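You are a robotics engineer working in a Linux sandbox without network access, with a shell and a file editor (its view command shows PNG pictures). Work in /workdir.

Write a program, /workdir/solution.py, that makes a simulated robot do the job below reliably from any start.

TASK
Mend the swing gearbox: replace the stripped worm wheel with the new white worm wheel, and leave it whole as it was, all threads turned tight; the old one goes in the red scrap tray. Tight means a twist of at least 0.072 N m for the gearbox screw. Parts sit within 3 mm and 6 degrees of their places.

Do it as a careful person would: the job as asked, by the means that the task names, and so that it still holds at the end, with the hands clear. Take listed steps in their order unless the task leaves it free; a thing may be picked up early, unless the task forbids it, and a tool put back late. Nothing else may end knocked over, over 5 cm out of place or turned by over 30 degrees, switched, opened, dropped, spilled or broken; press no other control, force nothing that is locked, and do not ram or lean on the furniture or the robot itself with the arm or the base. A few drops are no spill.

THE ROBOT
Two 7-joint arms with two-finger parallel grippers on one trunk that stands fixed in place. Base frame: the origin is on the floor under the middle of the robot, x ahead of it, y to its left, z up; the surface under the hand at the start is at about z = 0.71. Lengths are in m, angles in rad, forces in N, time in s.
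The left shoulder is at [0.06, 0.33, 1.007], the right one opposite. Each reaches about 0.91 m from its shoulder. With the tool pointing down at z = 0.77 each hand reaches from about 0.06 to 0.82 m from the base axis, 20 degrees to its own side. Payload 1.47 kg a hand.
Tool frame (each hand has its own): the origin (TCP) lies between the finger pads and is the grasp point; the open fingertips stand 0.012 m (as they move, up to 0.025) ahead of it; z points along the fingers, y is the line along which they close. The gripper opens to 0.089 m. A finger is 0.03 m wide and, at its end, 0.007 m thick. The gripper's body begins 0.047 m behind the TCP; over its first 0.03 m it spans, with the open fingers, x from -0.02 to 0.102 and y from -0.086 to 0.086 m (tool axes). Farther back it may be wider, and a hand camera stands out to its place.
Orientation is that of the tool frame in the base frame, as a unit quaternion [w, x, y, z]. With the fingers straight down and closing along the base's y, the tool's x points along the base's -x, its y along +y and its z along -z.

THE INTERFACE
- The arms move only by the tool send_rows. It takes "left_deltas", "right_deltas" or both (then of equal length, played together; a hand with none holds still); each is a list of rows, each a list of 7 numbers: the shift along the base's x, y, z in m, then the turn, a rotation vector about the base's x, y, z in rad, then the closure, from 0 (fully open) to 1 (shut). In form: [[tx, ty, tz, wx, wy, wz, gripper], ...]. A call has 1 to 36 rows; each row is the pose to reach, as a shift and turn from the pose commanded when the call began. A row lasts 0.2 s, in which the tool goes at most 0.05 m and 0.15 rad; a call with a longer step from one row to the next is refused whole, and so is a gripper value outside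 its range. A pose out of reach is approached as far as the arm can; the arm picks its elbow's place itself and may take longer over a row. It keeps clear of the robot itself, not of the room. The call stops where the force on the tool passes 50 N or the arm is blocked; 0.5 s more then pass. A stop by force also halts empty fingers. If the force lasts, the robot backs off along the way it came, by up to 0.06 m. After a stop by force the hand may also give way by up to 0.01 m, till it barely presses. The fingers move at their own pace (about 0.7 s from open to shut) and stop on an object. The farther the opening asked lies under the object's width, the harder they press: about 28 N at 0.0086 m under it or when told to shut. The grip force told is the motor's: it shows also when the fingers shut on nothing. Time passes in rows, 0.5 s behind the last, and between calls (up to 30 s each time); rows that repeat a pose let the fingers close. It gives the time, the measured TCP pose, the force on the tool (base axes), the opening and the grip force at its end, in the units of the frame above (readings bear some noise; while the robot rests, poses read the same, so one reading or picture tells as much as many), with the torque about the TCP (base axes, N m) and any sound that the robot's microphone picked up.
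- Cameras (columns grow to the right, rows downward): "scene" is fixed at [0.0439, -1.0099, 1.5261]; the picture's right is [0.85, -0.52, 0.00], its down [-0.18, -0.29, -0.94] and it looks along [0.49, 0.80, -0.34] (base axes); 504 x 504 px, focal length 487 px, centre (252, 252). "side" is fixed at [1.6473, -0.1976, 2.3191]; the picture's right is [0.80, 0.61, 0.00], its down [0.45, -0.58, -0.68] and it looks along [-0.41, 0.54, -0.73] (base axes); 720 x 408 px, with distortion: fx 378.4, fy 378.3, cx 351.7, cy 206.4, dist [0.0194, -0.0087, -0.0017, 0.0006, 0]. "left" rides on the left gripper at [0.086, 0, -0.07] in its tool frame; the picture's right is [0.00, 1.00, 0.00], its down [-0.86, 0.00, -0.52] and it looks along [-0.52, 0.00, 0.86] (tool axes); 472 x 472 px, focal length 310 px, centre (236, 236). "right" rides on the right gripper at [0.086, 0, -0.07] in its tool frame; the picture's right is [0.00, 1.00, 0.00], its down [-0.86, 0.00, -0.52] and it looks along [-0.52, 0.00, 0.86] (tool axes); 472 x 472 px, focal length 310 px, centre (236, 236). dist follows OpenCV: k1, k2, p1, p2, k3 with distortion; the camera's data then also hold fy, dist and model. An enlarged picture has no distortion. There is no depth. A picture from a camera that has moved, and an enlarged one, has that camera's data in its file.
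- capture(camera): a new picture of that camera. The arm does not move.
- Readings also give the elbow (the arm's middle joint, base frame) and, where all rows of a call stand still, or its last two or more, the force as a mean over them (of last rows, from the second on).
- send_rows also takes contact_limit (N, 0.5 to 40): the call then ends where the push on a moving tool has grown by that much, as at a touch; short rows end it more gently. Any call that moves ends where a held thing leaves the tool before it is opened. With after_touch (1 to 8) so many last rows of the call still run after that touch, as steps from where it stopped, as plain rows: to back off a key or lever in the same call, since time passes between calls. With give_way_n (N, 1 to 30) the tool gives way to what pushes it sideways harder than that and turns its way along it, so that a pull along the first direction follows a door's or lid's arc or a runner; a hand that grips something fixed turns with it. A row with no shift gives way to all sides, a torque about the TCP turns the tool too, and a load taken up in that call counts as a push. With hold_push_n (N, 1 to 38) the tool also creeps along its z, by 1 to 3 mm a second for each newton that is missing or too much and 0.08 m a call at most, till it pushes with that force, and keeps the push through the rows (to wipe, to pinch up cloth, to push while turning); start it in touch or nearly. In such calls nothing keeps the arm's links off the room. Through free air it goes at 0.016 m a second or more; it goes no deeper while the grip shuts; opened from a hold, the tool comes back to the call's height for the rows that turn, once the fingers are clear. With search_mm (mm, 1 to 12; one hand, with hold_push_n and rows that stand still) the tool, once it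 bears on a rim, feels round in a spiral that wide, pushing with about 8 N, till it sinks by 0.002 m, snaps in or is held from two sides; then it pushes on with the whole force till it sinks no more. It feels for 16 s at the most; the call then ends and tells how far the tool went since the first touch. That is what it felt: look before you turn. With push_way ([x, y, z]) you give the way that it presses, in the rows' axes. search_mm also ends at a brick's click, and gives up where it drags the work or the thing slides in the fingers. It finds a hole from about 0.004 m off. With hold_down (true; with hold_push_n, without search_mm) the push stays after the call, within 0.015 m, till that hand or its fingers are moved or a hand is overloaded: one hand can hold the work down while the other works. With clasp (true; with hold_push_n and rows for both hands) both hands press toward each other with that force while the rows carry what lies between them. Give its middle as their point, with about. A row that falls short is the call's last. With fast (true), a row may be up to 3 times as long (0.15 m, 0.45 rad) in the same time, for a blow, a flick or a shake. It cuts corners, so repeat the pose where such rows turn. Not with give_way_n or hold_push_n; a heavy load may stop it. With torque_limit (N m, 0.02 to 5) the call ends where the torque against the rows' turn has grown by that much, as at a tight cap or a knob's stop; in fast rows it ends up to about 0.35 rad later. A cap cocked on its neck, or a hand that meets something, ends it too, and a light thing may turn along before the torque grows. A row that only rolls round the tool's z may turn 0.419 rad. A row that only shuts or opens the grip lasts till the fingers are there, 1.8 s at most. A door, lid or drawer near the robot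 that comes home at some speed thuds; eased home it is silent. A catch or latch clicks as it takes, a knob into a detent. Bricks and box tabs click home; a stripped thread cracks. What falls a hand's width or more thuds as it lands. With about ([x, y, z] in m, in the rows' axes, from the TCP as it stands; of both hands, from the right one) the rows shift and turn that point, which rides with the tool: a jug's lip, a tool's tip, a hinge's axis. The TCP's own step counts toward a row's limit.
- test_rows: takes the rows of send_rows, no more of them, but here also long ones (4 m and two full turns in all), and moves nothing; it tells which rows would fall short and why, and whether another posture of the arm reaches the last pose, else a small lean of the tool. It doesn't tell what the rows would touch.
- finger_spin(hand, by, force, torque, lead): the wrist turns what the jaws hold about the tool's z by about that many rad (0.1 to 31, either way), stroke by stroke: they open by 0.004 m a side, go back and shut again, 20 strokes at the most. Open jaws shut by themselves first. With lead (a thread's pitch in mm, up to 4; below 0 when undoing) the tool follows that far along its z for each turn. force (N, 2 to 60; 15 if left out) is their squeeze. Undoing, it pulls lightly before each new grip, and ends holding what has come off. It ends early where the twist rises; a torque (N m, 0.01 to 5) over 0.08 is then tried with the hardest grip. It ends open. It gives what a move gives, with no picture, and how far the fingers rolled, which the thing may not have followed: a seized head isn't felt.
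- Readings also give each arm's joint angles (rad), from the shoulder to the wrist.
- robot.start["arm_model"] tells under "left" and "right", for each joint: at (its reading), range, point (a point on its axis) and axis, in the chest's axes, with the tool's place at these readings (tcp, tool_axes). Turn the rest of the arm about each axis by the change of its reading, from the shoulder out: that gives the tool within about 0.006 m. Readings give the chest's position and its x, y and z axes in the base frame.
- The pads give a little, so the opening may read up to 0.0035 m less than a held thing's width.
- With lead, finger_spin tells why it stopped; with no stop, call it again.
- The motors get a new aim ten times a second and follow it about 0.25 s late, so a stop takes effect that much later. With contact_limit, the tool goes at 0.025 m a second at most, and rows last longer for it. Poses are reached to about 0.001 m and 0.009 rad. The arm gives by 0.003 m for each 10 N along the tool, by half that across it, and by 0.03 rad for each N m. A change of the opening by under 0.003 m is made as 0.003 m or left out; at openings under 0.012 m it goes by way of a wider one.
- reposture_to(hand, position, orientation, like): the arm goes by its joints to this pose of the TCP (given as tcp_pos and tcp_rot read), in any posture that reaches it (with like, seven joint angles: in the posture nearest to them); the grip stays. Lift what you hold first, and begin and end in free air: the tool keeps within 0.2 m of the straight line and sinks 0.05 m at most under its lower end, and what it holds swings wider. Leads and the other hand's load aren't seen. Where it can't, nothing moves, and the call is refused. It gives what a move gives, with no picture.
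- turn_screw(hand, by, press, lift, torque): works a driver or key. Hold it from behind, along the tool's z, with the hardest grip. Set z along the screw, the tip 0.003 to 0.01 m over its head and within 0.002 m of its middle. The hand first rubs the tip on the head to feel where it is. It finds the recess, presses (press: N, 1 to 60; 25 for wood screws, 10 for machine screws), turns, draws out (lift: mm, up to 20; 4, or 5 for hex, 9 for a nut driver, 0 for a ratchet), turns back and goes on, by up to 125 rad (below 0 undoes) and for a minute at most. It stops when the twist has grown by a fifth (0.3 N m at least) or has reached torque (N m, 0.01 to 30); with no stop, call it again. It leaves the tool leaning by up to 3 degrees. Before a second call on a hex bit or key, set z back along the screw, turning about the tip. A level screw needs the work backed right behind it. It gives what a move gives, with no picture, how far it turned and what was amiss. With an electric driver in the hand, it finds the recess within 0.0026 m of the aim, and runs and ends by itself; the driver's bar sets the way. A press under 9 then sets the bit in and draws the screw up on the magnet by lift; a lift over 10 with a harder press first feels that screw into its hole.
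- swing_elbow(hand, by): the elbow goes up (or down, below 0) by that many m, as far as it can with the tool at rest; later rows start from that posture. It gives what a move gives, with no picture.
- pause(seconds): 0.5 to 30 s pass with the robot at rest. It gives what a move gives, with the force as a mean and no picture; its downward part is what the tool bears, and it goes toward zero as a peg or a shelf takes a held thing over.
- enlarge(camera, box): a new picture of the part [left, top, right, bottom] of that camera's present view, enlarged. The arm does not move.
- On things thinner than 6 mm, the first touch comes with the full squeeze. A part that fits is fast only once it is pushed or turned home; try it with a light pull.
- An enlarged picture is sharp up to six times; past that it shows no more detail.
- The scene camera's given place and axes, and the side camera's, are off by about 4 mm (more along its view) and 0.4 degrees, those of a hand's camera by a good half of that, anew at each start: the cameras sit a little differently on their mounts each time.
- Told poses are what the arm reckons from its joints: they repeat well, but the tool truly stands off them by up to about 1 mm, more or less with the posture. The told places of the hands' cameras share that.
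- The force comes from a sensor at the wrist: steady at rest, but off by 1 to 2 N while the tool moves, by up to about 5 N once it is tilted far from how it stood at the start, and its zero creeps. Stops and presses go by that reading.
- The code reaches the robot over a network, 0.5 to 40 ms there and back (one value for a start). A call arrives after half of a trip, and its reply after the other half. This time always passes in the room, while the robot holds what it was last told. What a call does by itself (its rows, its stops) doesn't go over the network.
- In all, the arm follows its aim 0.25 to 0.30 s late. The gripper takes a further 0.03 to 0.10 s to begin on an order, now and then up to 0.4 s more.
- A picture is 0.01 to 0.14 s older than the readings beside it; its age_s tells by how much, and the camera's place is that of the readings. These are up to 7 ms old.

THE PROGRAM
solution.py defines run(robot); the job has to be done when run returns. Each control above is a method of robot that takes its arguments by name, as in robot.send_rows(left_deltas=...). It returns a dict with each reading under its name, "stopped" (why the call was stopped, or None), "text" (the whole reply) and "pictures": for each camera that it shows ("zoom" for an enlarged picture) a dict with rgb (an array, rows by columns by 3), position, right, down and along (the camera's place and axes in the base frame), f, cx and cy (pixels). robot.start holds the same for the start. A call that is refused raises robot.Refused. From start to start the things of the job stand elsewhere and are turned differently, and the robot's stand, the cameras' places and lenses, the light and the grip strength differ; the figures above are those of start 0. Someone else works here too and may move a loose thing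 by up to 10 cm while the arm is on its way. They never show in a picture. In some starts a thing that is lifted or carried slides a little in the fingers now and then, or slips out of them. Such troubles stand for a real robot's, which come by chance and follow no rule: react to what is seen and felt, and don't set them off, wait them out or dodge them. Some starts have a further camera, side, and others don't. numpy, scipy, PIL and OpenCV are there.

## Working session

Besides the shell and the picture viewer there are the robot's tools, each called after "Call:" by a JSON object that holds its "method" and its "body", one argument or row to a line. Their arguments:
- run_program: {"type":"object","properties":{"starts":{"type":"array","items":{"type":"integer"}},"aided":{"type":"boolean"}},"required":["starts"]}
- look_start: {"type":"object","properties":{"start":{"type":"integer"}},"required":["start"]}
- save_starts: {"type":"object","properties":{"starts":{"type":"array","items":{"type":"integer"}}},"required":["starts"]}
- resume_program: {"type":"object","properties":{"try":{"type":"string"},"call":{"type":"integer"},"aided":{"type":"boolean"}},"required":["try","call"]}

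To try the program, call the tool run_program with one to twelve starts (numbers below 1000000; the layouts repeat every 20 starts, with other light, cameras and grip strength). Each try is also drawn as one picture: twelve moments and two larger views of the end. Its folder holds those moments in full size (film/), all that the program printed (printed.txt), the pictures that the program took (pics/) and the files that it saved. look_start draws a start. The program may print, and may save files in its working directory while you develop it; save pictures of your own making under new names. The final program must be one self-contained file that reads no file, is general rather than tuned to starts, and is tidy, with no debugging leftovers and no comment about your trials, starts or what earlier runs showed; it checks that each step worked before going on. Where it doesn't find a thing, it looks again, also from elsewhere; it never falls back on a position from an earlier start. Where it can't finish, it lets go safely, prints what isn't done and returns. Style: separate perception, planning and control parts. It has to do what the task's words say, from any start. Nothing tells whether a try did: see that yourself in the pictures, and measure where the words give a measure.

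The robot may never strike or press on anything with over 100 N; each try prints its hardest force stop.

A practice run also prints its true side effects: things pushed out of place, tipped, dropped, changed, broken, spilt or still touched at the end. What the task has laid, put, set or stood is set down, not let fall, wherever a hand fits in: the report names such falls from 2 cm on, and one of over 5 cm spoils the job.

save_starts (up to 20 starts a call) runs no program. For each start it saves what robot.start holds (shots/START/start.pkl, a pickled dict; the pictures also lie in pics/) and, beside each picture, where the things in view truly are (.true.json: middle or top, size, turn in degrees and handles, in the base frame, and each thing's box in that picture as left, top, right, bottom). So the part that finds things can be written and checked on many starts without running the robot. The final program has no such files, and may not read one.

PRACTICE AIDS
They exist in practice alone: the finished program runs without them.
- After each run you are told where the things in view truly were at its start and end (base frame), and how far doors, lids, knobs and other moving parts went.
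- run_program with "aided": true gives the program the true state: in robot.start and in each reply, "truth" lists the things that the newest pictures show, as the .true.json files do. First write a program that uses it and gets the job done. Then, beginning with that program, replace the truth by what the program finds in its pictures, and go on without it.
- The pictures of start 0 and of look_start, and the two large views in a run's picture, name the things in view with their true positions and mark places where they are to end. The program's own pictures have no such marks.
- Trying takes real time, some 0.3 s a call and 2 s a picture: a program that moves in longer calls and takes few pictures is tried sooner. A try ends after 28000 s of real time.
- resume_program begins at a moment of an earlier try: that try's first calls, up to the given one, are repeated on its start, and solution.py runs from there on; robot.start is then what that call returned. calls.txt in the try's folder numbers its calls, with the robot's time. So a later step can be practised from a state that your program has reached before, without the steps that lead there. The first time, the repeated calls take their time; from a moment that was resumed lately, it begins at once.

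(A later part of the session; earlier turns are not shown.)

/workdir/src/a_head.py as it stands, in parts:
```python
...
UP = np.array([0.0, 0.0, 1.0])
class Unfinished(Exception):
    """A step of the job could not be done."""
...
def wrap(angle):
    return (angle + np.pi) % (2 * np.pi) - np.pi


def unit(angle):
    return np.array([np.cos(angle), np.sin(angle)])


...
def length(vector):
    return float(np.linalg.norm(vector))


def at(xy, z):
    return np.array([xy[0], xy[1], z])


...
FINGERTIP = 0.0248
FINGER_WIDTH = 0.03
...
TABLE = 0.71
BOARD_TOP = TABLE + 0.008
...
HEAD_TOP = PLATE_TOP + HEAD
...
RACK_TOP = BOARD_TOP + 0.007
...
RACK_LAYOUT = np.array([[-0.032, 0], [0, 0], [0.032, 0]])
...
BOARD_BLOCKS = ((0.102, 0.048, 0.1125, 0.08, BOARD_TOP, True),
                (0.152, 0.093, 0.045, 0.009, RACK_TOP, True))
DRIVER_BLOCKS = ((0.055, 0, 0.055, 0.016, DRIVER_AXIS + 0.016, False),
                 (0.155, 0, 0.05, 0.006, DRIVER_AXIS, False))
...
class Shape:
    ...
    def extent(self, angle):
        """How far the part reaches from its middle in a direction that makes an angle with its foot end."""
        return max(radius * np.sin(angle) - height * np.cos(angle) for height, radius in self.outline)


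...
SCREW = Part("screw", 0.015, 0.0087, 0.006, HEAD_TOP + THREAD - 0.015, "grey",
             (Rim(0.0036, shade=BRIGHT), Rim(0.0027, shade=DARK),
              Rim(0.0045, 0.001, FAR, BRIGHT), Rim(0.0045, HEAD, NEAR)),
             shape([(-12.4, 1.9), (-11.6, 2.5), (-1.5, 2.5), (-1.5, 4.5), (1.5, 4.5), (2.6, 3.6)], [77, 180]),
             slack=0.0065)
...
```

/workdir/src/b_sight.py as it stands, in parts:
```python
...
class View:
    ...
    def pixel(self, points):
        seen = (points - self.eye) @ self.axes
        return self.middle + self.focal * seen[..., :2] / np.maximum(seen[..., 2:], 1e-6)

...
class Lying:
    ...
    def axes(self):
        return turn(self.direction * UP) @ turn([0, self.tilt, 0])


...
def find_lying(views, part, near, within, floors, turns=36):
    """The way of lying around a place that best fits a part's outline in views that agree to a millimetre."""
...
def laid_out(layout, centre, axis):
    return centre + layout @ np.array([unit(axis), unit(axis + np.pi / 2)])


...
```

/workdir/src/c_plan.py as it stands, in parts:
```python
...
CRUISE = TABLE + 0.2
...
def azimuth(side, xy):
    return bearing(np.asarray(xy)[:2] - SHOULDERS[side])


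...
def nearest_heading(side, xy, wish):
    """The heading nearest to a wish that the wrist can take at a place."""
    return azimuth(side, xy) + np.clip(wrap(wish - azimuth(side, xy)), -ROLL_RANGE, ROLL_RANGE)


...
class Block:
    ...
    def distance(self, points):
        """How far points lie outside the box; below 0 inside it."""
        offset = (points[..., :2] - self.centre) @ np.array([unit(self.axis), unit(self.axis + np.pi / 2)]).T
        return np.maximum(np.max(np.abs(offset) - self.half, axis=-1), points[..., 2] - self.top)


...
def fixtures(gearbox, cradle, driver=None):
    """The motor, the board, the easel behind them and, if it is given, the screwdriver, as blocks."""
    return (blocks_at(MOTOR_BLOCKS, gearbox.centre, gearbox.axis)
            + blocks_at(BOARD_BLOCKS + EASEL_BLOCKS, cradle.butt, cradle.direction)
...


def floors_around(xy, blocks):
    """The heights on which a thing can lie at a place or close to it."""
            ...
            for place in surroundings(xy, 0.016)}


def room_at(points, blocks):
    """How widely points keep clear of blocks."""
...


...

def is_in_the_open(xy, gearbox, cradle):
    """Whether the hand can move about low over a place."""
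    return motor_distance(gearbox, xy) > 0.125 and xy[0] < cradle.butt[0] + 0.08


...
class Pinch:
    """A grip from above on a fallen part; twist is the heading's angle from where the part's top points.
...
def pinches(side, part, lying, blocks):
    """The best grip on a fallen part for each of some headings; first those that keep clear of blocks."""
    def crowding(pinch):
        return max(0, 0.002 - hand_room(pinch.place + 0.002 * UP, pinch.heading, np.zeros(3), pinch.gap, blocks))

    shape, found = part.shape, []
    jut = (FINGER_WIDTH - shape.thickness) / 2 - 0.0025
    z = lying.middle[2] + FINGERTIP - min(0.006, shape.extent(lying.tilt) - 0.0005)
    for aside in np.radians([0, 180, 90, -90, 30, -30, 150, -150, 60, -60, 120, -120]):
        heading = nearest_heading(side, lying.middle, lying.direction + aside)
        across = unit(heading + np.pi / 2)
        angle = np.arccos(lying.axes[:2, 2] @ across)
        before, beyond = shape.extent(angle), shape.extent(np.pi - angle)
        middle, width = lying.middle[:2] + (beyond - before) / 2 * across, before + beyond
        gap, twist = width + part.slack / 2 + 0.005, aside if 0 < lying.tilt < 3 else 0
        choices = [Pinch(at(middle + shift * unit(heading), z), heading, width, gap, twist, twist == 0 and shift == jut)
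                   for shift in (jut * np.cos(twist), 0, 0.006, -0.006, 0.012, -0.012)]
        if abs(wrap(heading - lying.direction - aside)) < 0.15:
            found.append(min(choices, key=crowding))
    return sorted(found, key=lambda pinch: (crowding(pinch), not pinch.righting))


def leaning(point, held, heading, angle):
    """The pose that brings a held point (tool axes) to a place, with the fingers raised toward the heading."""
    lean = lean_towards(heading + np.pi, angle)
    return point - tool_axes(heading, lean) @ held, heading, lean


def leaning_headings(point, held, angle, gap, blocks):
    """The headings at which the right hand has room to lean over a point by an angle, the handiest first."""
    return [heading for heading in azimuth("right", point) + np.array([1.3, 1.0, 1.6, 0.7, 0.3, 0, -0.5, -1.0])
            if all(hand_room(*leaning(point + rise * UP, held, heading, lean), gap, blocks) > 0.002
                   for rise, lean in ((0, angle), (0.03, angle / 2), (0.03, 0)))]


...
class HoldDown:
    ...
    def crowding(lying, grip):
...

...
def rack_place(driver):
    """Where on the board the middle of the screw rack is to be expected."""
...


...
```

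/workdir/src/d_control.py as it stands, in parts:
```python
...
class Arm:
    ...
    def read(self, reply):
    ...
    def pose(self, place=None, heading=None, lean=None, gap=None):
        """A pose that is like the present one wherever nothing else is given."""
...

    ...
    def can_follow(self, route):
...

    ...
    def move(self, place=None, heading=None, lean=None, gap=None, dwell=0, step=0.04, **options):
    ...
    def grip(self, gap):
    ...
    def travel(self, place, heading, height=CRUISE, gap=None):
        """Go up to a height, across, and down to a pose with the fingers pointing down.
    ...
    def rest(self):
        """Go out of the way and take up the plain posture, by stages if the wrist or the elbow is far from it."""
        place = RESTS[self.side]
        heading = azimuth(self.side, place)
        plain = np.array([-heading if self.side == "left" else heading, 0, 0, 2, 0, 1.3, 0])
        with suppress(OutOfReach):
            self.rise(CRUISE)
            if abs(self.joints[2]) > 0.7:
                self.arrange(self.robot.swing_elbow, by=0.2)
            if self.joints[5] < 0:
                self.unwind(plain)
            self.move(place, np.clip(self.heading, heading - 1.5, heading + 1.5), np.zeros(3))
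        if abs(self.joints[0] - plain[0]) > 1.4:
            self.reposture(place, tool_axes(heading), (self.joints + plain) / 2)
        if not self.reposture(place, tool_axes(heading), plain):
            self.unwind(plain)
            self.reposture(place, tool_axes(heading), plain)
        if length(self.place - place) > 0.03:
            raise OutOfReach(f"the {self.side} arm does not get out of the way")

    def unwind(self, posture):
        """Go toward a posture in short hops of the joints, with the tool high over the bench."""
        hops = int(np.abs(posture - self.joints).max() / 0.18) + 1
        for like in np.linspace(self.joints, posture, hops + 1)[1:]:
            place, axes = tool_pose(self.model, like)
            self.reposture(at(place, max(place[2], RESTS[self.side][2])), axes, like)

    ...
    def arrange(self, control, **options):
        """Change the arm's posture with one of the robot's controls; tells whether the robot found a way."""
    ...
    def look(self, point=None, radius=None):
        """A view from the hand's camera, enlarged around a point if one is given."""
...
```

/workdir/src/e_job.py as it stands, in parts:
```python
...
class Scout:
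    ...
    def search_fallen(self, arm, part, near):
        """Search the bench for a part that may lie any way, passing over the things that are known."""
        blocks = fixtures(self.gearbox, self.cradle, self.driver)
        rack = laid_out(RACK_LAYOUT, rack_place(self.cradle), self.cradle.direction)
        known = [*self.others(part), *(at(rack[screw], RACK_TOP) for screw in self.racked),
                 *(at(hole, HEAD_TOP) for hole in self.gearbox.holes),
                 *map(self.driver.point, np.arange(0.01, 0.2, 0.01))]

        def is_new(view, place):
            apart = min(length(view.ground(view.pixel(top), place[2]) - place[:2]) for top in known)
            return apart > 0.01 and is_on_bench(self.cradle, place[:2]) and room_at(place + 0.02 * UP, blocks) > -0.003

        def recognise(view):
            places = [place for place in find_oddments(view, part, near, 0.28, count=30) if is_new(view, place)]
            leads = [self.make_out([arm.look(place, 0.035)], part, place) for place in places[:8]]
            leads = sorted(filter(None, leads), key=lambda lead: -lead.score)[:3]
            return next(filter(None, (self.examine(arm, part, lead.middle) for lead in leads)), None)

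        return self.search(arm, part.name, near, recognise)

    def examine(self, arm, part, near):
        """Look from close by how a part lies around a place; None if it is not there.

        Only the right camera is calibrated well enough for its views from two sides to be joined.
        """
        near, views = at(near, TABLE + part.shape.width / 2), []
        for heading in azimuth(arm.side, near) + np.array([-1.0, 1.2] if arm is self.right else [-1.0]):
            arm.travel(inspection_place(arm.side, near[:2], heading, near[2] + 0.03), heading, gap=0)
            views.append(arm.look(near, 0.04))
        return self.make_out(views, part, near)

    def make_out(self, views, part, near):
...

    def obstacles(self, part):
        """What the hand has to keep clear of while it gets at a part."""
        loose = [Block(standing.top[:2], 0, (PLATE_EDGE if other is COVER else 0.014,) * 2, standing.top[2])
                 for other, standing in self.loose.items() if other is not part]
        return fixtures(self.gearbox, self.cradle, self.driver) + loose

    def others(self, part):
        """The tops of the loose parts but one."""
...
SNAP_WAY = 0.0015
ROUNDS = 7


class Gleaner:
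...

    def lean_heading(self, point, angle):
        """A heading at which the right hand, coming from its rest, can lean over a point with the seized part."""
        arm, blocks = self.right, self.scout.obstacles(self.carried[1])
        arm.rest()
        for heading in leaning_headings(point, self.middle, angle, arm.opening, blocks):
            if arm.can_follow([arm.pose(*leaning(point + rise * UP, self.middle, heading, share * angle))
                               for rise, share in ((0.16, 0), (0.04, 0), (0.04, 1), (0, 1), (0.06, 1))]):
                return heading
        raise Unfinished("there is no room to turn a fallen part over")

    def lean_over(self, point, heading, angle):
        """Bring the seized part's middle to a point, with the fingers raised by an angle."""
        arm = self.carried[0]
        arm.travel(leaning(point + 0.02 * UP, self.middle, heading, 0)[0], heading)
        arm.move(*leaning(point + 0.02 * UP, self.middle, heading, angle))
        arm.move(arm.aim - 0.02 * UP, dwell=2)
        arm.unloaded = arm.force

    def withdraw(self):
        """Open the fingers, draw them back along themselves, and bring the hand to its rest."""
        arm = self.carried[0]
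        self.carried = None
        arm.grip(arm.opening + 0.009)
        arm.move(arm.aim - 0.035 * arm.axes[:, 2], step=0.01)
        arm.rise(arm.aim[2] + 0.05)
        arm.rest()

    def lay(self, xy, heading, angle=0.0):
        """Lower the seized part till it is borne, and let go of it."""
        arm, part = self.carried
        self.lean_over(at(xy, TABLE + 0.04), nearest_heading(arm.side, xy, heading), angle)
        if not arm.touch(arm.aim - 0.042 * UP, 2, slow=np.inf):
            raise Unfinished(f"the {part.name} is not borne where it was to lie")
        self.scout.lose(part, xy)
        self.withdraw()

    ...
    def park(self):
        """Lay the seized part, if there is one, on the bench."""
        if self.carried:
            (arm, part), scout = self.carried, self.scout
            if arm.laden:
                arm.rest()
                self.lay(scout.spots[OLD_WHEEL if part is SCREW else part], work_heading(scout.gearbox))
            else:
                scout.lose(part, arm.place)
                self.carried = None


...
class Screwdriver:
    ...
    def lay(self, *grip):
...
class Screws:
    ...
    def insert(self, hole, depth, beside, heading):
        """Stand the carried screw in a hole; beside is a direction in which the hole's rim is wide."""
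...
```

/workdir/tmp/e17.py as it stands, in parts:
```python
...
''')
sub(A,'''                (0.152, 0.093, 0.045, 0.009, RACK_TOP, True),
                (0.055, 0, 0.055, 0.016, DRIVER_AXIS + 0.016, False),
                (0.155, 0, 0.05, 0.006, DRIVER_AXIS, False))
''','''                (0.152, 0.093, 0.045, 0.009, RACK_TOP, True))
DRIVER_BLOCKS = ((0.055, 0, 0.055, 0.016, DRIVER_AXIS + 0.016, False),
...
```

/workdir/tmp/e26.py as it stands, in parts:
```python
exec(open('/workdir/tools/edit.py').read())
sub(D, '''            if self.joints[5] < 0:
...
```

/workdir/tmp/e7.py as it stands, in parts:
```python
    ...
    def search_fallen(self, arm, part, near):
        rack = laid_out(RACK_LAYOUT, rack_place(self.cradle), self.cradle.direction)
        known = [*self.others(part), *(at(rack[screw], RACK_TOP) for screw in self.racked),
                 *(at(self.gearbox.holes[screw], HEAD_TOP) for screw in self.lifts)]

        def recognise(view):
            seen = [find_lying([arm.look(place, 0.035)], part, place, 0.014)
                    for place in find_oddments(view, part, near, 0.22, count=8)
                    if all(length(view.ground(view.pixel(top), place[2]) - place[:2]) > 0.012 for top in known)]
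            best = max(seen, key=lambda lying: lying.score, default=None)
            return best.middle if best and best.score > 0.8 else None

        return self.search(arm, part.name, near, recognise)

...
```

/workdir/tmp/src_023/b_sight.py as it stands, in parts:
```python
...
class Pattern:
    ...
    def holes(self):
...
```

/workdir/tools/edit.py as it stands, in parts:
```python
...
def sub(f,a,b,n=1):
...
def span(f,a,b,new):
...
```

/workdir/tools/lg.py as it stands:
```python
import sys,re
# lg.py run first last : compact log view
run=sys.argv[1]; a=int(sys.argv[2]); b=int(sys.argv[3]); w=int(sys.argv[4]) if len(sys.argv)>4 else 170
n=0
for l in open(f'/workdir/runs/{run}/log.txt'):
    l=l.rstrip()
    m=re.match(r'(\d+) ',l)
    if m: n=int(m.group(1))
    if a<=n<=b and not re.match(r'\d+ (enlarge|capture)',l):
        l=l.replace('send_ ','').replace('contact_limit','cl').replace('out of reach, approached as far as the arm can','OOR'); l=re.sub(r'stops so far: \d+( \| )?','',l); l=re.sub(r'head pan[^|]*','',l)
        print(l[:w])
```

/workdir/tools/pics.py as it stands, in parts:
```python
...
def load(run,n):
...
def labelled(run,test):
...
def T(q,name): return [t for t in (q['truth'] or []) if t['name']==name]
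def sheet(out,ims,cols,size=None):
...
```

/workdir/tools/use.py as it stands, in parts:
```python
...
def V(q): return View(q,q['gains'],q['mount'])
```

View /workdir/tmp/g.png

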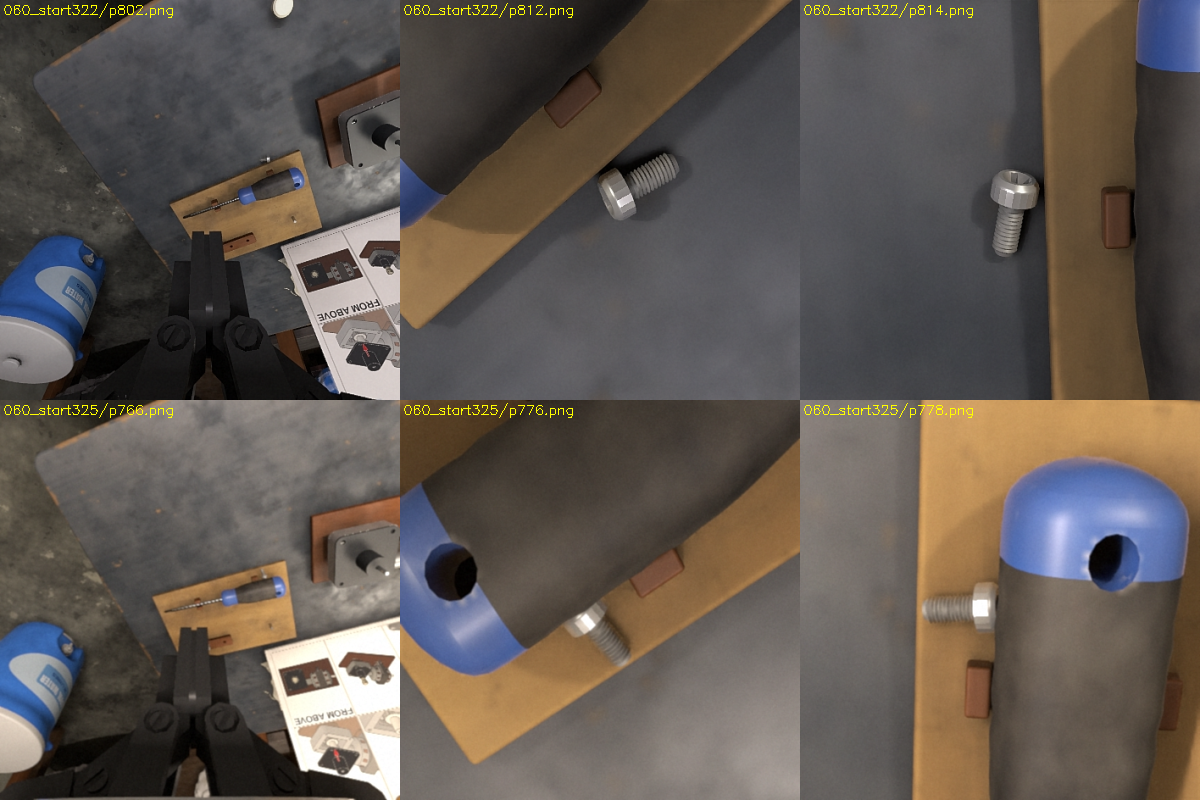

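```bash
cd /workdir && for r in "328 806 817" "325 826 836" "331 846 868"; do set -- $r; echo == $1; head -9 runs/060_start$1/log.txt | grep "white"; python3 tools/lg.py 060_start$1 $2 $3 165 | grep -v "^>>\|truth\|oddm" | sed 's/Lying(middle=//; s/tilt=//; s/direction=//' ; done
```

```text
== 328
## truth white worm wheel [0.529, -0.261, 0.736] 18.0 0
806 1490 r 0.5117 -0.193 0.8822 h-0.786 F 0.3 -0.2 -0.4 Tz -0.04 o 0.0 J 0.1 0.2 -0.0 0.9 1.1 n=10
808 1493 r 0.5369 -0.2734 0.8819 h1.412 F 0.6 -0.4 -0.2 Tz -0.04 o 0.0 J -0.1 0.2 -0.0 0.9 -1.27 n=10
## find_lying ([ 0.5403, -0.2288, 0.723 ]), (1.3439035240356338), (0.7351687378347688), score=0.7737206220626831)
810 1496 r 0.5352 -0.2386 0.88 h1.257 F 0.3 -0.7 -0.6 Tz -0.04 o 0.0208 J -0.1 0.3 -0.1 0.9 -1.02 n=4
811 1502 r 0.5347 -0.2395 0.7629 h1.257 F 0.4 -0.4 -0.1 Tz -0.05 o 0.0208 J -0.1 0.3 -0.2 0.6 -0.94 n=3 cl=8
812 1505 r 0.5352 -0.2392 0.7433 h1.257 F 0.2 -0.4 -0.5 Tz -0.05 o 0.0208 J -0.1 0.2 -0.2 0.5 -0.92 n=14 cl=2 stopped in row 14 (right hand): touch
813 1506 r 0.5352 -0.2394 0.7445 h1.257 F 0.4 -0.6 -0.6 Tz -0.04 o 0.0208 J -0.1 0.2 -0.2 0.5 -0.93 n=1
814 1507 r 0.5352 -0.2394 0.7445 h1.257 F 0.3 -0.2 -0.5 Tz -0.03 o 0.0047 J -0.1 0.2 -0.2 0.5 -0.93 n=3
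815 1509 r 0.5351 -0.2402 0.7743 h1.257 F 0.2 -0.7 -2.3 Tz -0.05 o 0.0047 J -0.1 0.3 -0.2 0.6 -0.95 n=4
816 1510 r 0.5349 -0.239 0.9107 h1.257 F 0.8 0.2 -0.7 Tz -0.06 o 0.0047 J -0.1 0.3 -0.0 1.0 -1.04 n=4
817 1512 r 0.3609 -0.3928 0.9858 h1.191 F 0.5 -0.5 -0.7 Tz -0.05 o 0.0 J -0.2 0.0 0.0 1.2 -1.42 n=8 heard: thud | stopped in row 7 (right hand): the held thing left 
## TROUBLE what the right hand held has slipped from it
== 325
## truth white worm wheel [0.61, -0.142, 0.736] -1.0 0
826 1485 r 0.4508 -0.2501 0.8805 h1.479 F 1.3 0.1 -0.8 Tz -0.04 o 0.0088 J 0.2 0.0 -0.0 0.8 -1.27 n=16
827 1489 r 0.4505 -0.2511 0.7925 h1.476 F 1.2 -0.2 -0.5 Tz -0.03 o 0.0088 J 0.2 0.0 -0.0 0.5 -1.27 n=3 cl=8
828 1492 r 0.4482 -0.2793 0.7882 h1.469 F 1.5 -0.4 0.1 Tz 0.17 o 0.0088 J -0.4 -0.0 1.2 1.4 -2.82 n=9
829 1493 r 0.4476 -0.2792 0.7689 h1.470 F 1.6 -0.4 0.5 Tz 0.19 o 0.0088 J -0.4 -0.0 1.2 1.3 -2.85 n=3
830 1499 r 0.4478 -0.2796 0.7341 h1.473 F 1.9 0.2 0.5 Tz 0.24 o 0.0088 J -0.4 -0.0 1.2 1.3 -2.91 n=29 cl=2 stopped in row 26 (right hand): touch
831 1500 r 0.4478 -0.2797 0.7341 h1.474 F 1.5 -0.2 0.5 Tz 0.18 o 0.0176 J -0.4 -0.0 1.2 1.3 -2.91 n=3
832 1501 r 0.4443 -0.3121 0.7464 h1.474 F 1.5 -0.3 0.2 Tz 0.18 o 0.0176 J -0.4 -0.1 1.1 1.4 -2.88 n=4
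833 1502 r 0.4445 -0.312 0.7965 h1.470 F 1.5 -0.3 0.3 Tz 0.18 o 0.0176 J -0.4 -0.1 1.1 1.4 -2.8 n=2
834 1503 r 0.4445 -0.3119 0.91 h1.467 F 1.4 -0.2 0.4 Tz 0.16 o 0.0176 J -0.4 -0.1 1.0 1.5 -2.57 n=3
835 1506 r 0.3296 -0.4202 1.0005 h1.175 F 0.8 -0.1 -0.9 Tz -0.03 o 0.0176 J -0.5 0.2 0.1 1.3 -1.61 n=11
836 1509 repos r 0.3297 -0.4199 0.9996 h-0.319 F 1.3 -0.2 -0.5 Tz -0.04 o 0.0176 J -0.3 -0.0 -0.0 1.3 0.0
== 331
## truth white worm wheel [0.582, -0.362, 0.737] -90.0 7
846 1502 r 0.5855 -0.2591 0.8817 h-0.944 F 0.6 -0.1 -0.4 Tz 0.01 o 0.0 J -2.0 1.9 0.7 1.1 0.59 n=13
848 1504 r 0.599 -0.3438 0.882 h1.254 F 0.5 0.3 0.2 Tz 0.0 o 0.0 J -2.4 2.3 0.4 1.0 -1.57 n=10
## find_lying ([ 0.6115, -0.3054, 0.715 ]), (1.3439035240356338), (3.030481542478682), score=0.5112963914871216)
850 1510 r 0.3173 -0.5552 1.0295 h-3.142 F 0.6 0.2 -0.2 Tz 0.0 o 0.0 J -2.0 0.9 0.6 1.6 1.79 n=20
## find_lying ([ 0.4068, -0.5161, 0.7126]), (3.141592653589793), (0.1111111111111111), score=0.9256644248962402)
## find_lying ([ 0.3627, -0.399 , 0.715 ]), (1.3439035240356338), (0.5235987755982988), score=0.5513226985931396)
## find_lying ([ 0.2901, -0.5015, 0.715 ]), (1.3439035240356338), (5.198950718945951), score=0.6605018377304077)
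## find_lying ([ 0.2698, -0.4464, 0.7126]), (3.141592653589793), (-0.07407407407407408), score=0.716704785823822)
## find_lying ([ 0.5929, -0.491 , 0.715 ]), (1.3439035240356338), (1.7823662890313665), score=0.549534797668457)
## find_lying ([ 0.2857, -0.4306, 0.7126]), (3.141592653589793), (0.03703703703703703), score=1.2206637859344482)
## find_lying ([ 0.3071, -0.539 , 0.715 ]), (1.3439035240356338), (4.92395894262116), score=0.8613784313201904)
## find_lying ([ 0.2705, -0.4558, 0.715 ]), (1.3439035240356338), (5.024417793746519), score=0.5332549810409546)
860 1520 r 0.3321 -0.3957 0.8823 h-1.418 F 0.6 -0.4 -0.1 Tz 0.0 o 0.0 J -1.2 1.0 0.8 1.2 0.54 n=10
862 1522 r 0.2896 -0.491 0.8829 h0.778 F 0.7 -0.2 0.4 Tz -0.01 o 0.0 J -0.9 0.3 0.2 0.9 -1.57 n=10
## find_lying ([ 0.2711, -0.4369, 0.715 ]), (1.3439035240356338), (0.38610288743590293), score=0.5390759706497192)
864 1526 r 0.404 -0.4676 0.8823 h-1.490 F 0.8 -0.1 0.0 Tz 0.0 o 0.0 J -1.6 1.2 0.6 1.0 0.66 n=10
866 1529 r 0.3699 -0.547 0.8814 h0.707 F 0.3 0.3 -0.5 Tz 0.01 o 0.0 J -1.2 0.6 0.2 0.8 -1.45 n=10
## find_lying ([ 0.3978, -0.5168, 0.7126]), (3.141592653589793), (-0.1111111111111111), score=0.7088350057601929)
868 1534 r 0.408 -0.5186 0.8796 h-0.108 F 0.6 0.3 -0.2 Tz 0.0 o 0.0169 J -1.3 0.8 0.2 0.8 -0.52 n=6
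```

```bash
cd /workdir && python3 tools/ev.py 060_start328 0 830 100 | grep "board\|TROUBLE\|white" | head -12;  python3 tools/lg.py 060_start328 779 786 165 | grep -v "^>>\|truth\|oddm" | sed 's/Lying(middle=//; s/tilt=//; s/direction=//'; python3 tools/lg.py 060_start325 808 822 165 | grep -v "^>>\|truth\|oddm" | sed 's/Lying(middle=//; s/tilt=//; s/direction=//'; python3 tools/grid.py tmp/g.png 4 300 runs/060_start328/p778.png runs/060_start328/p780.png runs/060_start328/p807.png runs/060_start328/p809.png
```

```text
0 0   truth white worm wheel [0.529, -0.261, 0.736] 18.0 0
0 0   truth gear board [0.512, -0.296, 0.721] -89.0 0
28 44 rch_part>search[white wheel]  find_part [(([ 0.5288, -0.2603, 0.754 ]), 1.359025239944458), (([ 0.5593, -0.1145, 0.754 ]), 0.41
29 44 earch>recognise[white wheel]  find_part [(([ 0.5286, -0.2603, 0.754 ]), 1.5258638858795166)]
30 44 earch>recognise[white wheel]  find_part [(([ 0.5593, -0.1147, 0.754 ]), 0.22628864645957947)]
31 44 earch>recognise[white wheel]  find_part [(([ 0.6466, -0.1376, 0.754 ]), 0.2245459258556366)]
38 54 up>locate>hover[white wheel]  find_part [(([ 0.5281, -0.2605, 0.754 ]), 1.733614206314087)]
40 56 up>locate>hover[white wheel]  find_part [(([ 0.5281, -0.2612, 0.754 ]), 1.6970133781433105)]
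40 56 up>locate>hover[white wheel]  crossing [ 0.529 -0.2611 0.7524]
42 57 up>locate>hover[white wheel]  find_part [(([ 0.5292, -0.2611, 0.7524]), 1.7062084674835205)]
52 79   truth white worm wheel [0.301, 0.063, 0.728] 18.0 0
52 79 e>park>set_down[white wheel]  find_part [(([0.2997, 0.0637, 0.746 ]), 1.6230449676513672)]
779 1443 r 0.5344 -0.2738 0.8829 h1.412 F 0.5 -0.3 -0.2 Tz -0.04 o 0.0 J -0.4 0.5 -0.1 0.9 -1.23 n=10
## find_lying ([ 0.5448, -0.2265, 0.723 ]), (1.3439035240356338), (0.6610946637606947), score=0.7922170162200928)
781 1447 r 0.5408 -0.228 0.8792 h2.235 F 0.3 -0.7 -0.4 Tz -0.04 o 0.0239 J -0.4 0.7 -0.2 0.9 -1.9 n=6
782 1452 r 0.5411 -0.229 0.763 h2.235 F 0.2 -0.3 -0.6 Tz -0.04 o 0.0239 J -0.3 0.5 -0.4 0.6 -1.74 n=3 cl=8
783 1456 r 0.5414 -0.2289 0.7433 h2.232 F 0.6 -0.4 -0.4 Tz -0.04 o 0.0239 J -0.3 0.5 -0.4 0.6 -1.72 n=14 cl=2
784 1457 r 0.5416 -0.229 0.7437 h2.235 F 0.7 -0.4 0.5 Tz -0.03 o 0.0047 J -0.3 0.5 -0.4 0.6 -1.72 n=3
785 1458 r 0.5412 -0.2291 0.7434 h2.235 F 0.6 -0.3 -0.5 Tz -0.04 o 0.0239 J -0.3 0.5 -0.4 0.6 -1.72 n=3
## TROUBLE the fingers do not get at the fallen screw
## find_lying ([ 0.7153, -0.1577, 0.715 ]), (1.3439035240356338), (4.50081901814822), score=0.7358675599098206)
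809 1448 r 0.5072 -0.1002 0.8826 h-0.606 F 1.3 -0.2 -0.7 Tz -0.03 o 0.0 J -0.1 0.6 -0.2 0.9 1.2 n=14
811 1451 r 0.5477 -0.1757 0.883 h1.593 F 1.2 -0.2 -0.8 Tz -0.03 o 0.0 J -0.4 0.8 -0.3 0.9 -1.09 n=10
## find_lying ([ 0.545 , -0.1279, 0.715 ]), (1.3439035240356338), (0.0), score=0.6122981309890747)
813 1456 r 0.6316 -0.2563 0.8833 h-0.947 F 1.1 0.1 -0.8 Tz -0.04 o 0.0 J -0.2 0.4 -0.2 1.0 1.21 n=11
815 1459 r 0.6438 -0.3404 0.8821 h1.260 F 1.3 -0.2 -0.5 Tz -0.02 o 0.0 J -0.6 0.8 -0.4 1.1 -1.0 n=10
## find_lying ([ 0.6526, -0.2896, 0.7276]), (3.141592653589793), (0.0), score=1.0211519002914429)
817 1465 r 0.6631 -0.2892 0.8804 h0.000 F 1.0 0.1 -0.1 Tz -0.03 o 0.0168 J -0.3 0.5 -0.3 1.1 0.27 n=7
818 1470 r 0.6637 -0.2891 0.7712 h0.000 F 1.2 -0.3 -0.4 Tz -0.04 o 0.0168 J -0.3 0.4 -0.4 0.9 0.31 n=3 cl=8
819 1473 r 0.6636 -0.2895 0.7506 h0.000 F 1.3 -0.2 -0.5 Tz -0.03 o 0.0168 J -0.3 0.4 -0.4 0.8 0.32 n=14 cl=2
820 1474 r 0.6635 -0.2895 0.7506 h0.000 F 1.3 -0.2 -0.5 Tz -0.03 o 0.0088 J -0.3 0.4 -0.4 0.8 0.32 n=3
821 1476 r 0.6634 -0.2896 0.7806 h0.000 F 1.1 -0.2 -0.6 Tz -0.04 o 0.0088 J -0.3 0.5 -0.4 0.9 0.32 n=4
822 1477 r 0.6634 -0.2893 0.9105 h0.000 F 1.0 -0.2 -0.6 Tz -0.05 o 0.0088 J -0.3 0.5 -0.3 1.1 0.25 n=4
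```

View /workdir/tmp/g.png

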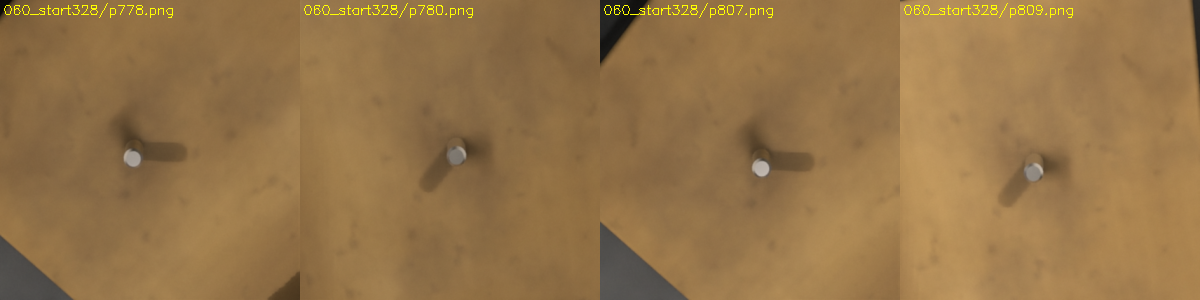

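```bash
cd /workdir && cat tools/pics.py | head -30; cat tools/use.py | head -20; cat build.sh
```

```text
import pickle,glob,cv2,numpy as np,os
def load(run,n):
    q=pickle.load(open(f'/workdir/runs/{run}/p{n:03d}.pkl','rb')); q['rgb']=cv2.imread(f'/workdir/runs/{run}/p{n:03d}.png')[:,:,::-1].copy(); q['n']=n; q['run']=run; return q
def labelled(run,test):
    for f in sorted(glob.glob(f'/workdir/runs/{run}/p*.pkl')):
        q=pickle.load(open(f,'rb'))
        if test(q['label']): yield load(run,int(os.path.basename(f)[1:-4]))
def T(q,name): return [t for t in (q['truth'] or []) if t['name']==name]
def sheet(out,ims,cols,size=None):
    if size: ims=[cv2.resize(i,(size,size),interpolation=cv2.INTER_AREA if i.shape[0]>size else cv2.INTER_CUBIC) for i in ims]
    ims=list(ims)
    while len(ims)%cols: ims.append(np.zeros_like(ims[0]))
    cv2.imwrite(out,np.vstack([np.hstack(ims[i:i+cols]) for i in range(0,len(ims),cols)])[:,:,::-1])
def tool(q):
    r,d,a=(np.array(q[k]) for k in('right','down','along'))
    x=-0.8563*d-0.5166*a; z=-0.5166*d+0.8563*a
    return np.array(q['position'])-0.086*x+0.07*z,np.stack([x,r,z],1)
import sys; sys.path.insert(0,'/workdir/tools')
from pics import *
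for f in ('a_head','b_sight','c_plan'): exec(open(f'/workdir/src/{f}.py').read())
np.set_printoptions(precision=2,suppress=True,linewidth=170)
NAMES={'knob':'cream pull knob','cover':'black gearbox cover','collar':'brass clutch collar','stripped wheel':'stripped worm wheel','white wheel':'white worm wheel'}
PARTS={p.name:p for p in (KNOB,COVER,COLLAR,OLD_WHEEL,NEW_WHEEL)}
def start(s): return pickle.load(open(f'/workdir/shots/{s}/start.pkl','rb'))
def V(q): return View(q,q['gains'],q['mount'])
#!/bin/sh
cd /workdir/src
if [ "$1" = final ]; then cat a_head.py b_sight.py c_plan.py d_control.py e_job.py > ../solution.py
else cat a_head.py b_sight.py c_plan.py d_control.py e_job.py z_dev.py > ../solution.py; fi
python -c "import ast;exec(open('../solution.py').read())" && python ../tools/undef.py; wc -l ../solution.py
```

```bash
cd /workdir && cat > tmp/peg.py <<'E'
exec(open('/workdir/tools/use.py').read())
ims=[]
for run in sorted(os.path.basename(r) for r in glob.glob('runs/053_*'))[:8]:
    for q in labelled(run,lambda l:'sight_driver' in l):
        b=T(q,'gear board')
        if not b: continue
        b=b[0]; yaw=np.radians(b['yaw']); v=V(q)
        al,ac=np.meshgrid(np.arange(-0.02,0.22,0.0006),np.arange(0.14,-0.04,-0.0006))
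        P=np.array(b['centre'][:2])+(al[...,None]-0.102)*unit(yaw)+(ac[...,None]-0.048)*unit(yaw+np.pi/2)
        px=v.pixel(np.dstack([P,0*al+BOARD_TOP]))
        im=cv2.remap(q['rgb'],px[...,0].astype('f'),px[...,1].astype('f'),cv2.INTER_CUBIC)
        cv2.circle(im,(int((0.036+0.02)/0.0006),int((0.14-0.076)/0.0006)),10,(255,0,0),1)
        ims.append(im); break
sheet('tmp/g.png',ims[:6],3)
E
python3 tmp/peg.py
```

```text
(no output)
```

View /workdir/tmp/g.png

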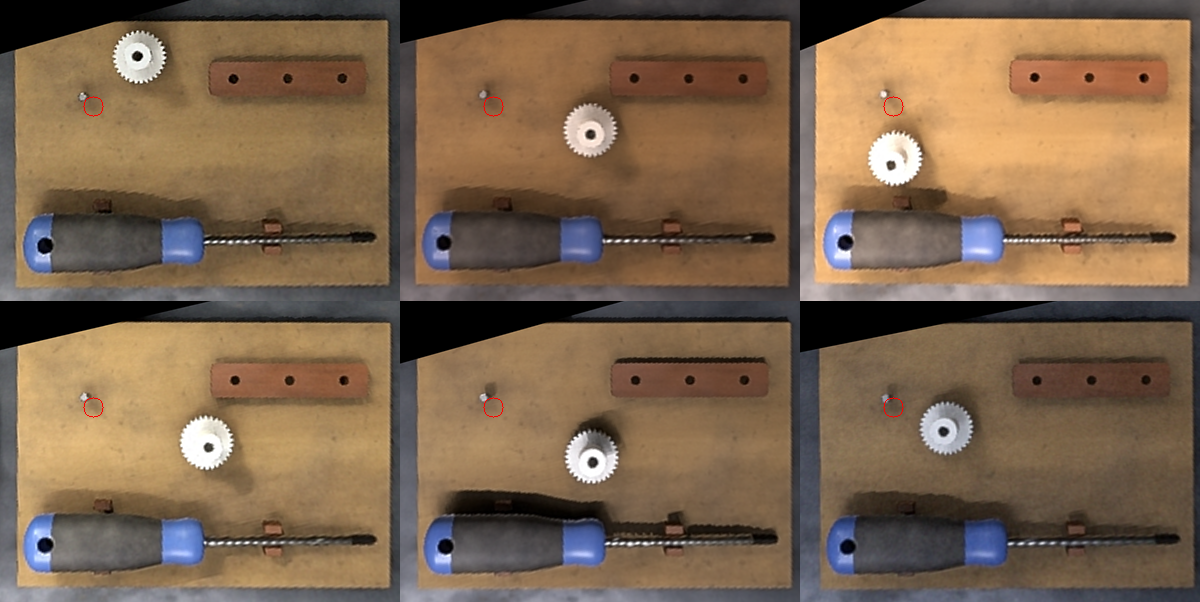

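```bash
cd /workdir && cp -r src tmp/src_060 && cat > tmp/e27.py <<'E'
exec(open('/workdir/tools/edit.py').read())
sub(A,'''                (0.152, 0.093, 0.045, 0.009, RACK_TOP, True))
''','''                (0.152, 0.093, 0.045, 0.009, RACK_TOP, True),
                (0.032, 0.083, 0.006, 0.006, BOARD_TOP + 0.022, False),
                (0.042, 0, 0.005, 0.02, BOARD_TOP + 0.012, False))
''')
sub(C,'''def is_in_the_open(''','''def passing_height(start, goal, blocks):
    """The lowest height at which the laden hand gets from one place to another, turning as it likes."""
    way = np.linspace(at(start, TABLE), at(goal, TABLE), 20)
    needs = [block.top + over for block in blocks for radius, over in ((0.055, 0.06), (0.145, -0.03))
             if room_at(way, [block]) < radius]
    return min(max([TABLE + 0.08, *needs]), CRUISE)


def is_in_the_open(''')
span(C,'''    shape, found = part.shape, []''','''def leaning(''','''    def extents(way):
        angle = np.arccos(lying.axes[:2, 2] @ way)
        return shape.extent(angle), shape.extent(np.pi - angle)

    shape, found = part.shape, []
    jut, overhang = (FINGER_WIDTH - shape.thickness) / 2 - 0.0025, FINGER_WIDTH / 2 - 0.0065
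    z = lying.middle[2] + FINGERTIP - min(0.006, shape.extent(lying.tilt) - 0.0005)
    nearest = min(blocks, key=lambda block: block.distance(lying.middle))
    square = wrap(nearest.axis - lying.direction + np.radians([0, 180, 90, -90]))
    for aside in (*np.radians([0, 180, 90, -90, 30, -30, 150, -150]), *square, *np.radians([60, -60, 120, -120])):
        heading = nearest_heading(side, lying.middle, lying.direction + aside)
        across = unit(heading + np.pi / 2)
        (before, beyond), (behind, ahead) = extents(across), extents(unit(heading))
        middle, width = lying.middle[:2] + (beyond - before) / 2 * across, before + beyond
        gap, twist = width + part.slack / 2 + 0.005, aside if 0 < lying.tilt < 3 else 0
        choices = [Pinch(at(middle + shift * unit(heading), z), heading, width, gap, twist, twist == 0 and shift == jut)
                   for shift in (jut * np.cos(twist), 0, 0.006, -0.006, 0.012, -0.012,
                                 overhang + ahead, -overhang - behind)]
        if abs(wrap(heading - lying.direction - aside)) < 0.15:
            found.append(min(choices, key=crowding))
    return sorted(found, key=lambda pinch: (crowding(pinch), not pinch.righting))


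''')
sub(C,'''    return [heading for heading in azimuth("right", point) + np.array([1.3, 1.0, 1.6, 0.7, 0.3, 0, -0.5, -1.0])
''','''    return [heading for heading in azimuth("right", point) + np.r_[1.3, 1.0, 1.6, 0.75:-1.8:-0.25]
''')
span(J,'''        rack = laid_out(RACK_LAYOUT''','''        def is_new(''','''        known = [*self.lookalikes(part), *map(self.driver.point, np.arange(0.01, 0.2, 0.01))]

''')
sub(J,'''self.make_out([arm.look(place, 0.035)], part, place) for''','''self.make_out([arm.look(place, 0.035)], part, place, 0.6) for''')
span(J,'''        return self.make_out(views, part, near)
''','''    def obstacles(''','''        return self.make_out(views, part, near, 0.8 if part is SCREW else 0.9)

    def make_out(self, views, part, near, least):
        """How a part lies around a place; None if it fits with less than a score, or where something else is."""
        blocks = fixtures(self.gearbox, self.cradle, self.driver)
        lying = find_lying(views, part, near, 0.016, floors_around(near[:2], blocks))
        apart = min(length((top - lying.middle)[:2]) for top in self.lookalikes(part))
        is_free = apart > 0.007 and room_at(lying.middle + 0.01 * UP, blocks) > 0
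        return lying if lying.score > least and is_free else None

    def lookalikes(self, part):
        """The places of the small things that could be taken for a fallen part."""
        rack = laid_out(RACK_LAYOUT, rack_place(self.cradle), self.cradle.direction)
        return [*self.others(part), *(at(rack[screw], RACK_TOP) for screw in self.racked),
                *(at(hole, HEAD_TOP) for hole in self.gearbox.holes)]

''')
span(J,'''    def lean_heading(''','''    def lay(self, xy, heading, angle''','''    def lean_heading(self, point, angle):
        """A heading at which the right hand can lean over a point with the seized part, and draw back from it."""
        arm, blocks = self.right, self.scout.obstacles(self.carried[1])
        height, left_behind = passing_height(arm.aim, point, blocks), self.middle + WITHDRAWAL * UP
        arm.raise_elbow()
        for heading in leaning_headings(point, self.middle, angle, arm.opening, blocks):
            route = [arm.pose(at(arm.aim, height)), arm.pose(at((arm.aim + point) / 2, height), (arm.heading + heading) / 2),
                     arm.pose(at(point, height), heading)]
            route += [arm.pose(*leaning(point + rise * UP, held, heading, lean)) for rise, held, lean in (
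                (0.04, self.middle, 0), (0.04, self.middle, angle), (0, self.middle, angle),
                (0, left_behind, angle), (0.06, left_behind, angle))]
            if arm.can_follow(route):
                return heading
        raise Unfinished("there is no room to turn a fallen part over")

    def lean_over(self, point, heading, angle):
        """Bring the seized part's middle to a point, keeping it low, and raise the fingers by an angle."""
        arm, part = self.carried
        height = passing_height(arm.aim, point, self.scout.obstacles(part))
        arm.travel(leaning(point + 0.02 * UP, self.middle, heading, 0)[0], heading, height)
        arm.move(*leaning(point + 0.02 * UP, self.middle, heading, angle))
        arm.move(arm.aim - 0.02 * UP, dwell=2)
        arm.unloaded = arm.force

    def withdraw(self):
        """Open the fingers, draw them back along themselves, and bring the hand to its rest."""
        arm = self.carried[0]
        self.carried = None
        arm.grip(arm.opening + 0.009)
        arm.move(arm.aim - WITHDRAWAL * arm.axes[:, 2], step=0.01)
        arm.rest()

''')
sub(J,'''            if arm.laden:
                arm.rest()
                self.lay(''','''            if length(arm.lean) > 0.3:
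                arm.rest()
            if arm.laden:
                self.lay(''')
sub(J,'''ROUNDS = 7
''','''WITHDRAWAL = 0.035
ROUNDS = 7
''')
sub(D,'''                self.arrange(self.robot.swing_elbow, by=0.2)
''','''                self.raise_elbow()
''')
sub(D,'''    def unwind(self, posture):''','''    def raise_elbow(self):
        self.arrange(self.robot.swing_elbow, by=0.2)

    def unwind(self, posture):''')
E
cat tools/edit.py; python3 tmp/e27.py && ./build.sh; cat tmp/sc.py | head -30
```

```text
A,B,C,D,J,Z=('/workdir/src/'+f+'.py' for f in('a_head','b_sight','c_plan','d_control','e_job','z_dev'))
def sub(f,a,b,n=1):
    s=open(f).read(); assert s.count(a)>=1,(f,a); assert n==0 or s.count(a)==n,(f,a,s.count(a)); open(f,'w').write(s.replace(a,b))
def span(f,a,b,new):
    s=open(f).read(); i=s.index(a); j=s.index(b,i) if b else len(s); open(f,'w').write(s[:i]+new+s[j:])
undefined [] unused ['persistent_id', 'persistent_load']
2480 ../solution.py
import re,glob,pickle,os,collections,numpy as np
NAMES={'knob':'cream pull knob','collar':'brass clutch collar','stripped wheel':'stripped worm wheel','white wheel':'white worm wheel','screw':'gearbox screw'}
res=collections.defaultdict(list)
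for f in sorted(glob.glob('runs/0[4-9]*/log.txt')):
    d=os.path.dirname(f); where=''; pic=None
    for l in open(f):
        if l.startswith('>>'): where=l[2:].strip()
        m=re.match(r'(\d+) (\d+ )?(enlar|captu)',l)
        if m: pic=int(m.group(1))
        if l.startswith('## find_lying'):
            m=re.search(r'\[([a-z ]+)\]$',where)
            if not m or m.group(1) not in NAMES: continue
            mid=np.array([float(x) for x in re.search(r'\[([^\]]*)\]',l).group(1).split(',')]); sc=float(re.search(r'score=([-\d.]+)',l).group(1))
            try: q=pickle.load(open(f'{d}/p{pic:03d}.pkl','rb'))
            except Exception: continue
            if q['truth'] is None: continue
            dist=min([np.linalg.norm(np.array(t['centre'][:2])-mid[:2]) for t in q['truth'] if t['name']==NAMES[m.group(1)]] or [9])
            kind=('close-'+q['side'][0]) if re.search(r'examine\[',where) else 'far'
            res[(m.group(1),kind,'T' if dist<0.012 else 'F' if dist>0.04 else '?')].append((round(sc,2),d[5:],pic))
for k in sorted(res):
    v=sorted(res[k]); s=np.array([x[0] for x in v])
    print(k,len(v),np.percentile(s,[0,5,25,50,75,95,100]).round(2), v[:3] if k[2]=='T' else v[-3:])
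pickle.dump(dict(res),open('tmp/sc.pkl','wb'))
```

```bash
cd /workdir && cat > tmp/e28.py <<'E'
exec(open('/workdir/tools/edit.py').read())
sub(J,'''                *(at(hole, HEAD_TOP) for hole in self.gearbox.holes)]
''','''                *(at(self.gearbox.holes[screw], HEAD_TOP) for screw in self.lifts)]
''')
sub(J,'''            route = [arm.pose(at(arm.aim, height)), arm.pose(at((arm.aim + point) / 2, height), (arm.heading + heading) / 2),
                     arm.pose(at(point, height), heading)]
''','''            route = [arm.pose(at(arm.aim, height), (arm.heading + heading) / 2), arm.pose(at(point, height), heading)]
''')
E
python3 tmp/e28.py && ./build.sh; python3 tmp/sc.py | grep close | cut -c1-230
```

```text
undefined [] unused ['persistent_id', 'persistent_load']
2479 ../solution.py
('collar', 'close-r', '?') 3 [0.29 0.29 0.29 0.29 0.32 0.35 0.36] [(0.29, '041_start171', 513), (0.29, '060_start322', 558), (0.36, '060_start331', 507)]
('collar', 'close-r', 'F') 3 [0.28 0.28 0.29 0.3  0.82 1.25 1.35] [(0.28, '041_start178', 559), (0.3, '060_start328', 500), (1.35, '041_start178', 573)]
('collar', 'close-r', 'T') 6 [1.38 1.38 1.41 1.47 1.74 1.9  1.93] [(1.38, '060_start331', 521), (1.4, '060_start328', 514), (1.43, '041_start171', 527)]
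('knob', 'close-r', '?') 1 [0.22 0.22 0.22 0.22 0.22 0.22 0.22] [(0.22, '060_start337', 89)]
('knob', 'close-r', 'F') 134 [0.15 0.18 0.31 0.45 0.55 0.73 0.77] [(0.75, '060_start334', 786), (0.75, '060_start334', 845), (0.77, '041_start177', 894)]
('knob', 'close-r', 'T') 31 [0.5  1.29 1.74 1.92 1.98 2.09 2.15] [(0.5, '041_start173', 394), (1.28, '060_start325', 429), (1.3, '060_start325', 447)]
('screw', 'close-r', '?') 12 [0.34 0.43 0.53 0.53 0.54 0.59 0.62] [(0.54, '053_start308', 382), (0.56, '053_start308', 774), (0.62, '053_start308', 580)]
('screw', 'close-r', 'F') 105 [0.13 0.18 0.27 0.52 0.56 0.73 2.08] [(0.79, '060_start328', 780), (0.83, '041_start178', 805), (2.08, '041_start171', 808)]
('screw', 'close-r', 'T') 89 [0.49 0.66 0.9  1.15 1.42 1.63 1.66] [(0.49, '041_start171', 929), (0.61, '060_start325', 812), (0.62, '060_start325', 778)]
('stripped wheel', 'close-l', 'F') 2 [0.2  0.21 0.25 0.3  0.36 0.4  0.41] [(0.2, '049_start303', 288), (0.41, '049_start302', 291)]
('stripped wheel', 'close-l', 'T') 4 [1.14 1.15 1.17 1.18 1.21 1.25 1.26] [(1.14, '049_start302', 322), (1.18, '049_start302', 303), (1.19, '049_start303', 300)]
('white wheel', 'close-r', '?') 6 [0.34 0.35 0.38 0.41 0.41 0.46 0.48] [(0.41, '060_start337', 880), (0.41, '060_start337', 960), (0.48, '060_start325', 337)]
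('white wheel', 'close-r', 'F') 16 [0.16 0.17 0.17 0.2  0.27 0.36 0.37] [(0.35, '060_start337', 1266), (0.36, '060_start337', 1140), (0.37, '060_start337', 1328)]
('white wheel', 'close-r', 'T') 57 [0.45 1.13 1.44 1.55 1.61 1.69 1.76] [(0.45, '041_start171', 288), (0.51, '053_start305', 61), (0.93, '041_start173', 289)]
```

```bash
cd /workdir && python3 - <<'E'
import pickle,sys
sys.path.insert(0,'tools')
from pics import *
r=pickle.load(open('tmp/sc.pkl','rb'))
t=sorted(r[('screw','close-r','T')]); f=sorted(r[('screw','close-r','F')])
print([x for x in t if x[0]<0.88]); print([x for x in f if x[0]>0.6])
sel=[];seen=set()
for x in [x for x in t if x[0]<0.88]+[x for x in f if x[0]>0.62]:
    k=(x[1],round(x[0],1))
    if k not in seen: seen.add(k); sel.append(x)
ims=[]
for s,run,n in sel:
    im=cv2.resize(load(run,n)['rgb'],(240,240)); cv2.putText(im,f'{s} {run[-3:]} {n}',(3,15),0,0.5,(255,255,0),1); ims.append(im)
sheet('tmp/g.png',ims,5)
E
```

```text
[(0.49, '041_start171', 929), (0.61, '060_start325', 812), (0.62, '060_start325', 778), (0.65, '049_start313', 226), (0.65, '060_start331', 809), (0.67, '060_start331', 845), (0.68, '060_start331', 791), (0.69, '041_start178', 766), (0.69, '041_start178', 780), (0.69, '060_start331', 823), (0.71, '060_start331', 867), (0.73, '041_start178', 904), (0.75, '049_start302', 510), (0.77, '041_start172', 127), (0.77, '041_start172', 175), (0.77, '041_start172', 223), (0.78, '041_start172', 199), (0.79, '041_start172', 151), (0.79, '041_start178', 865), (0.84, '060_start334', 339), (0.86, '060_start334', 415), (0.87, '060_start334', 335)]
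[(0.61, '053_start308', 730), (0.62, '053_start308', 630), (0.62, '053_start308', 734), (0.62, '053_start308', 890), (0.63, '054_start308', 199), (0.65, '041_start178', 847), (0.66, '053_start308', 702), (0.66, '060_start331', 831), (0.67, '053_start308', 602), (0.67, '053_start308', 894), (0.68, '053_start308', 802), (0.7, '041_start178', 826), (0.7, '053_start308', 502), (0.71, '060_start331', 736), (0.74, '041_start178', 784), (0.76, '060_start328', 805), (0.77, '060_start328', 809), (0.79, '060_start328', 780), (0.83, '041_start178', 805), (2.08, '041_start171', 808)]
```

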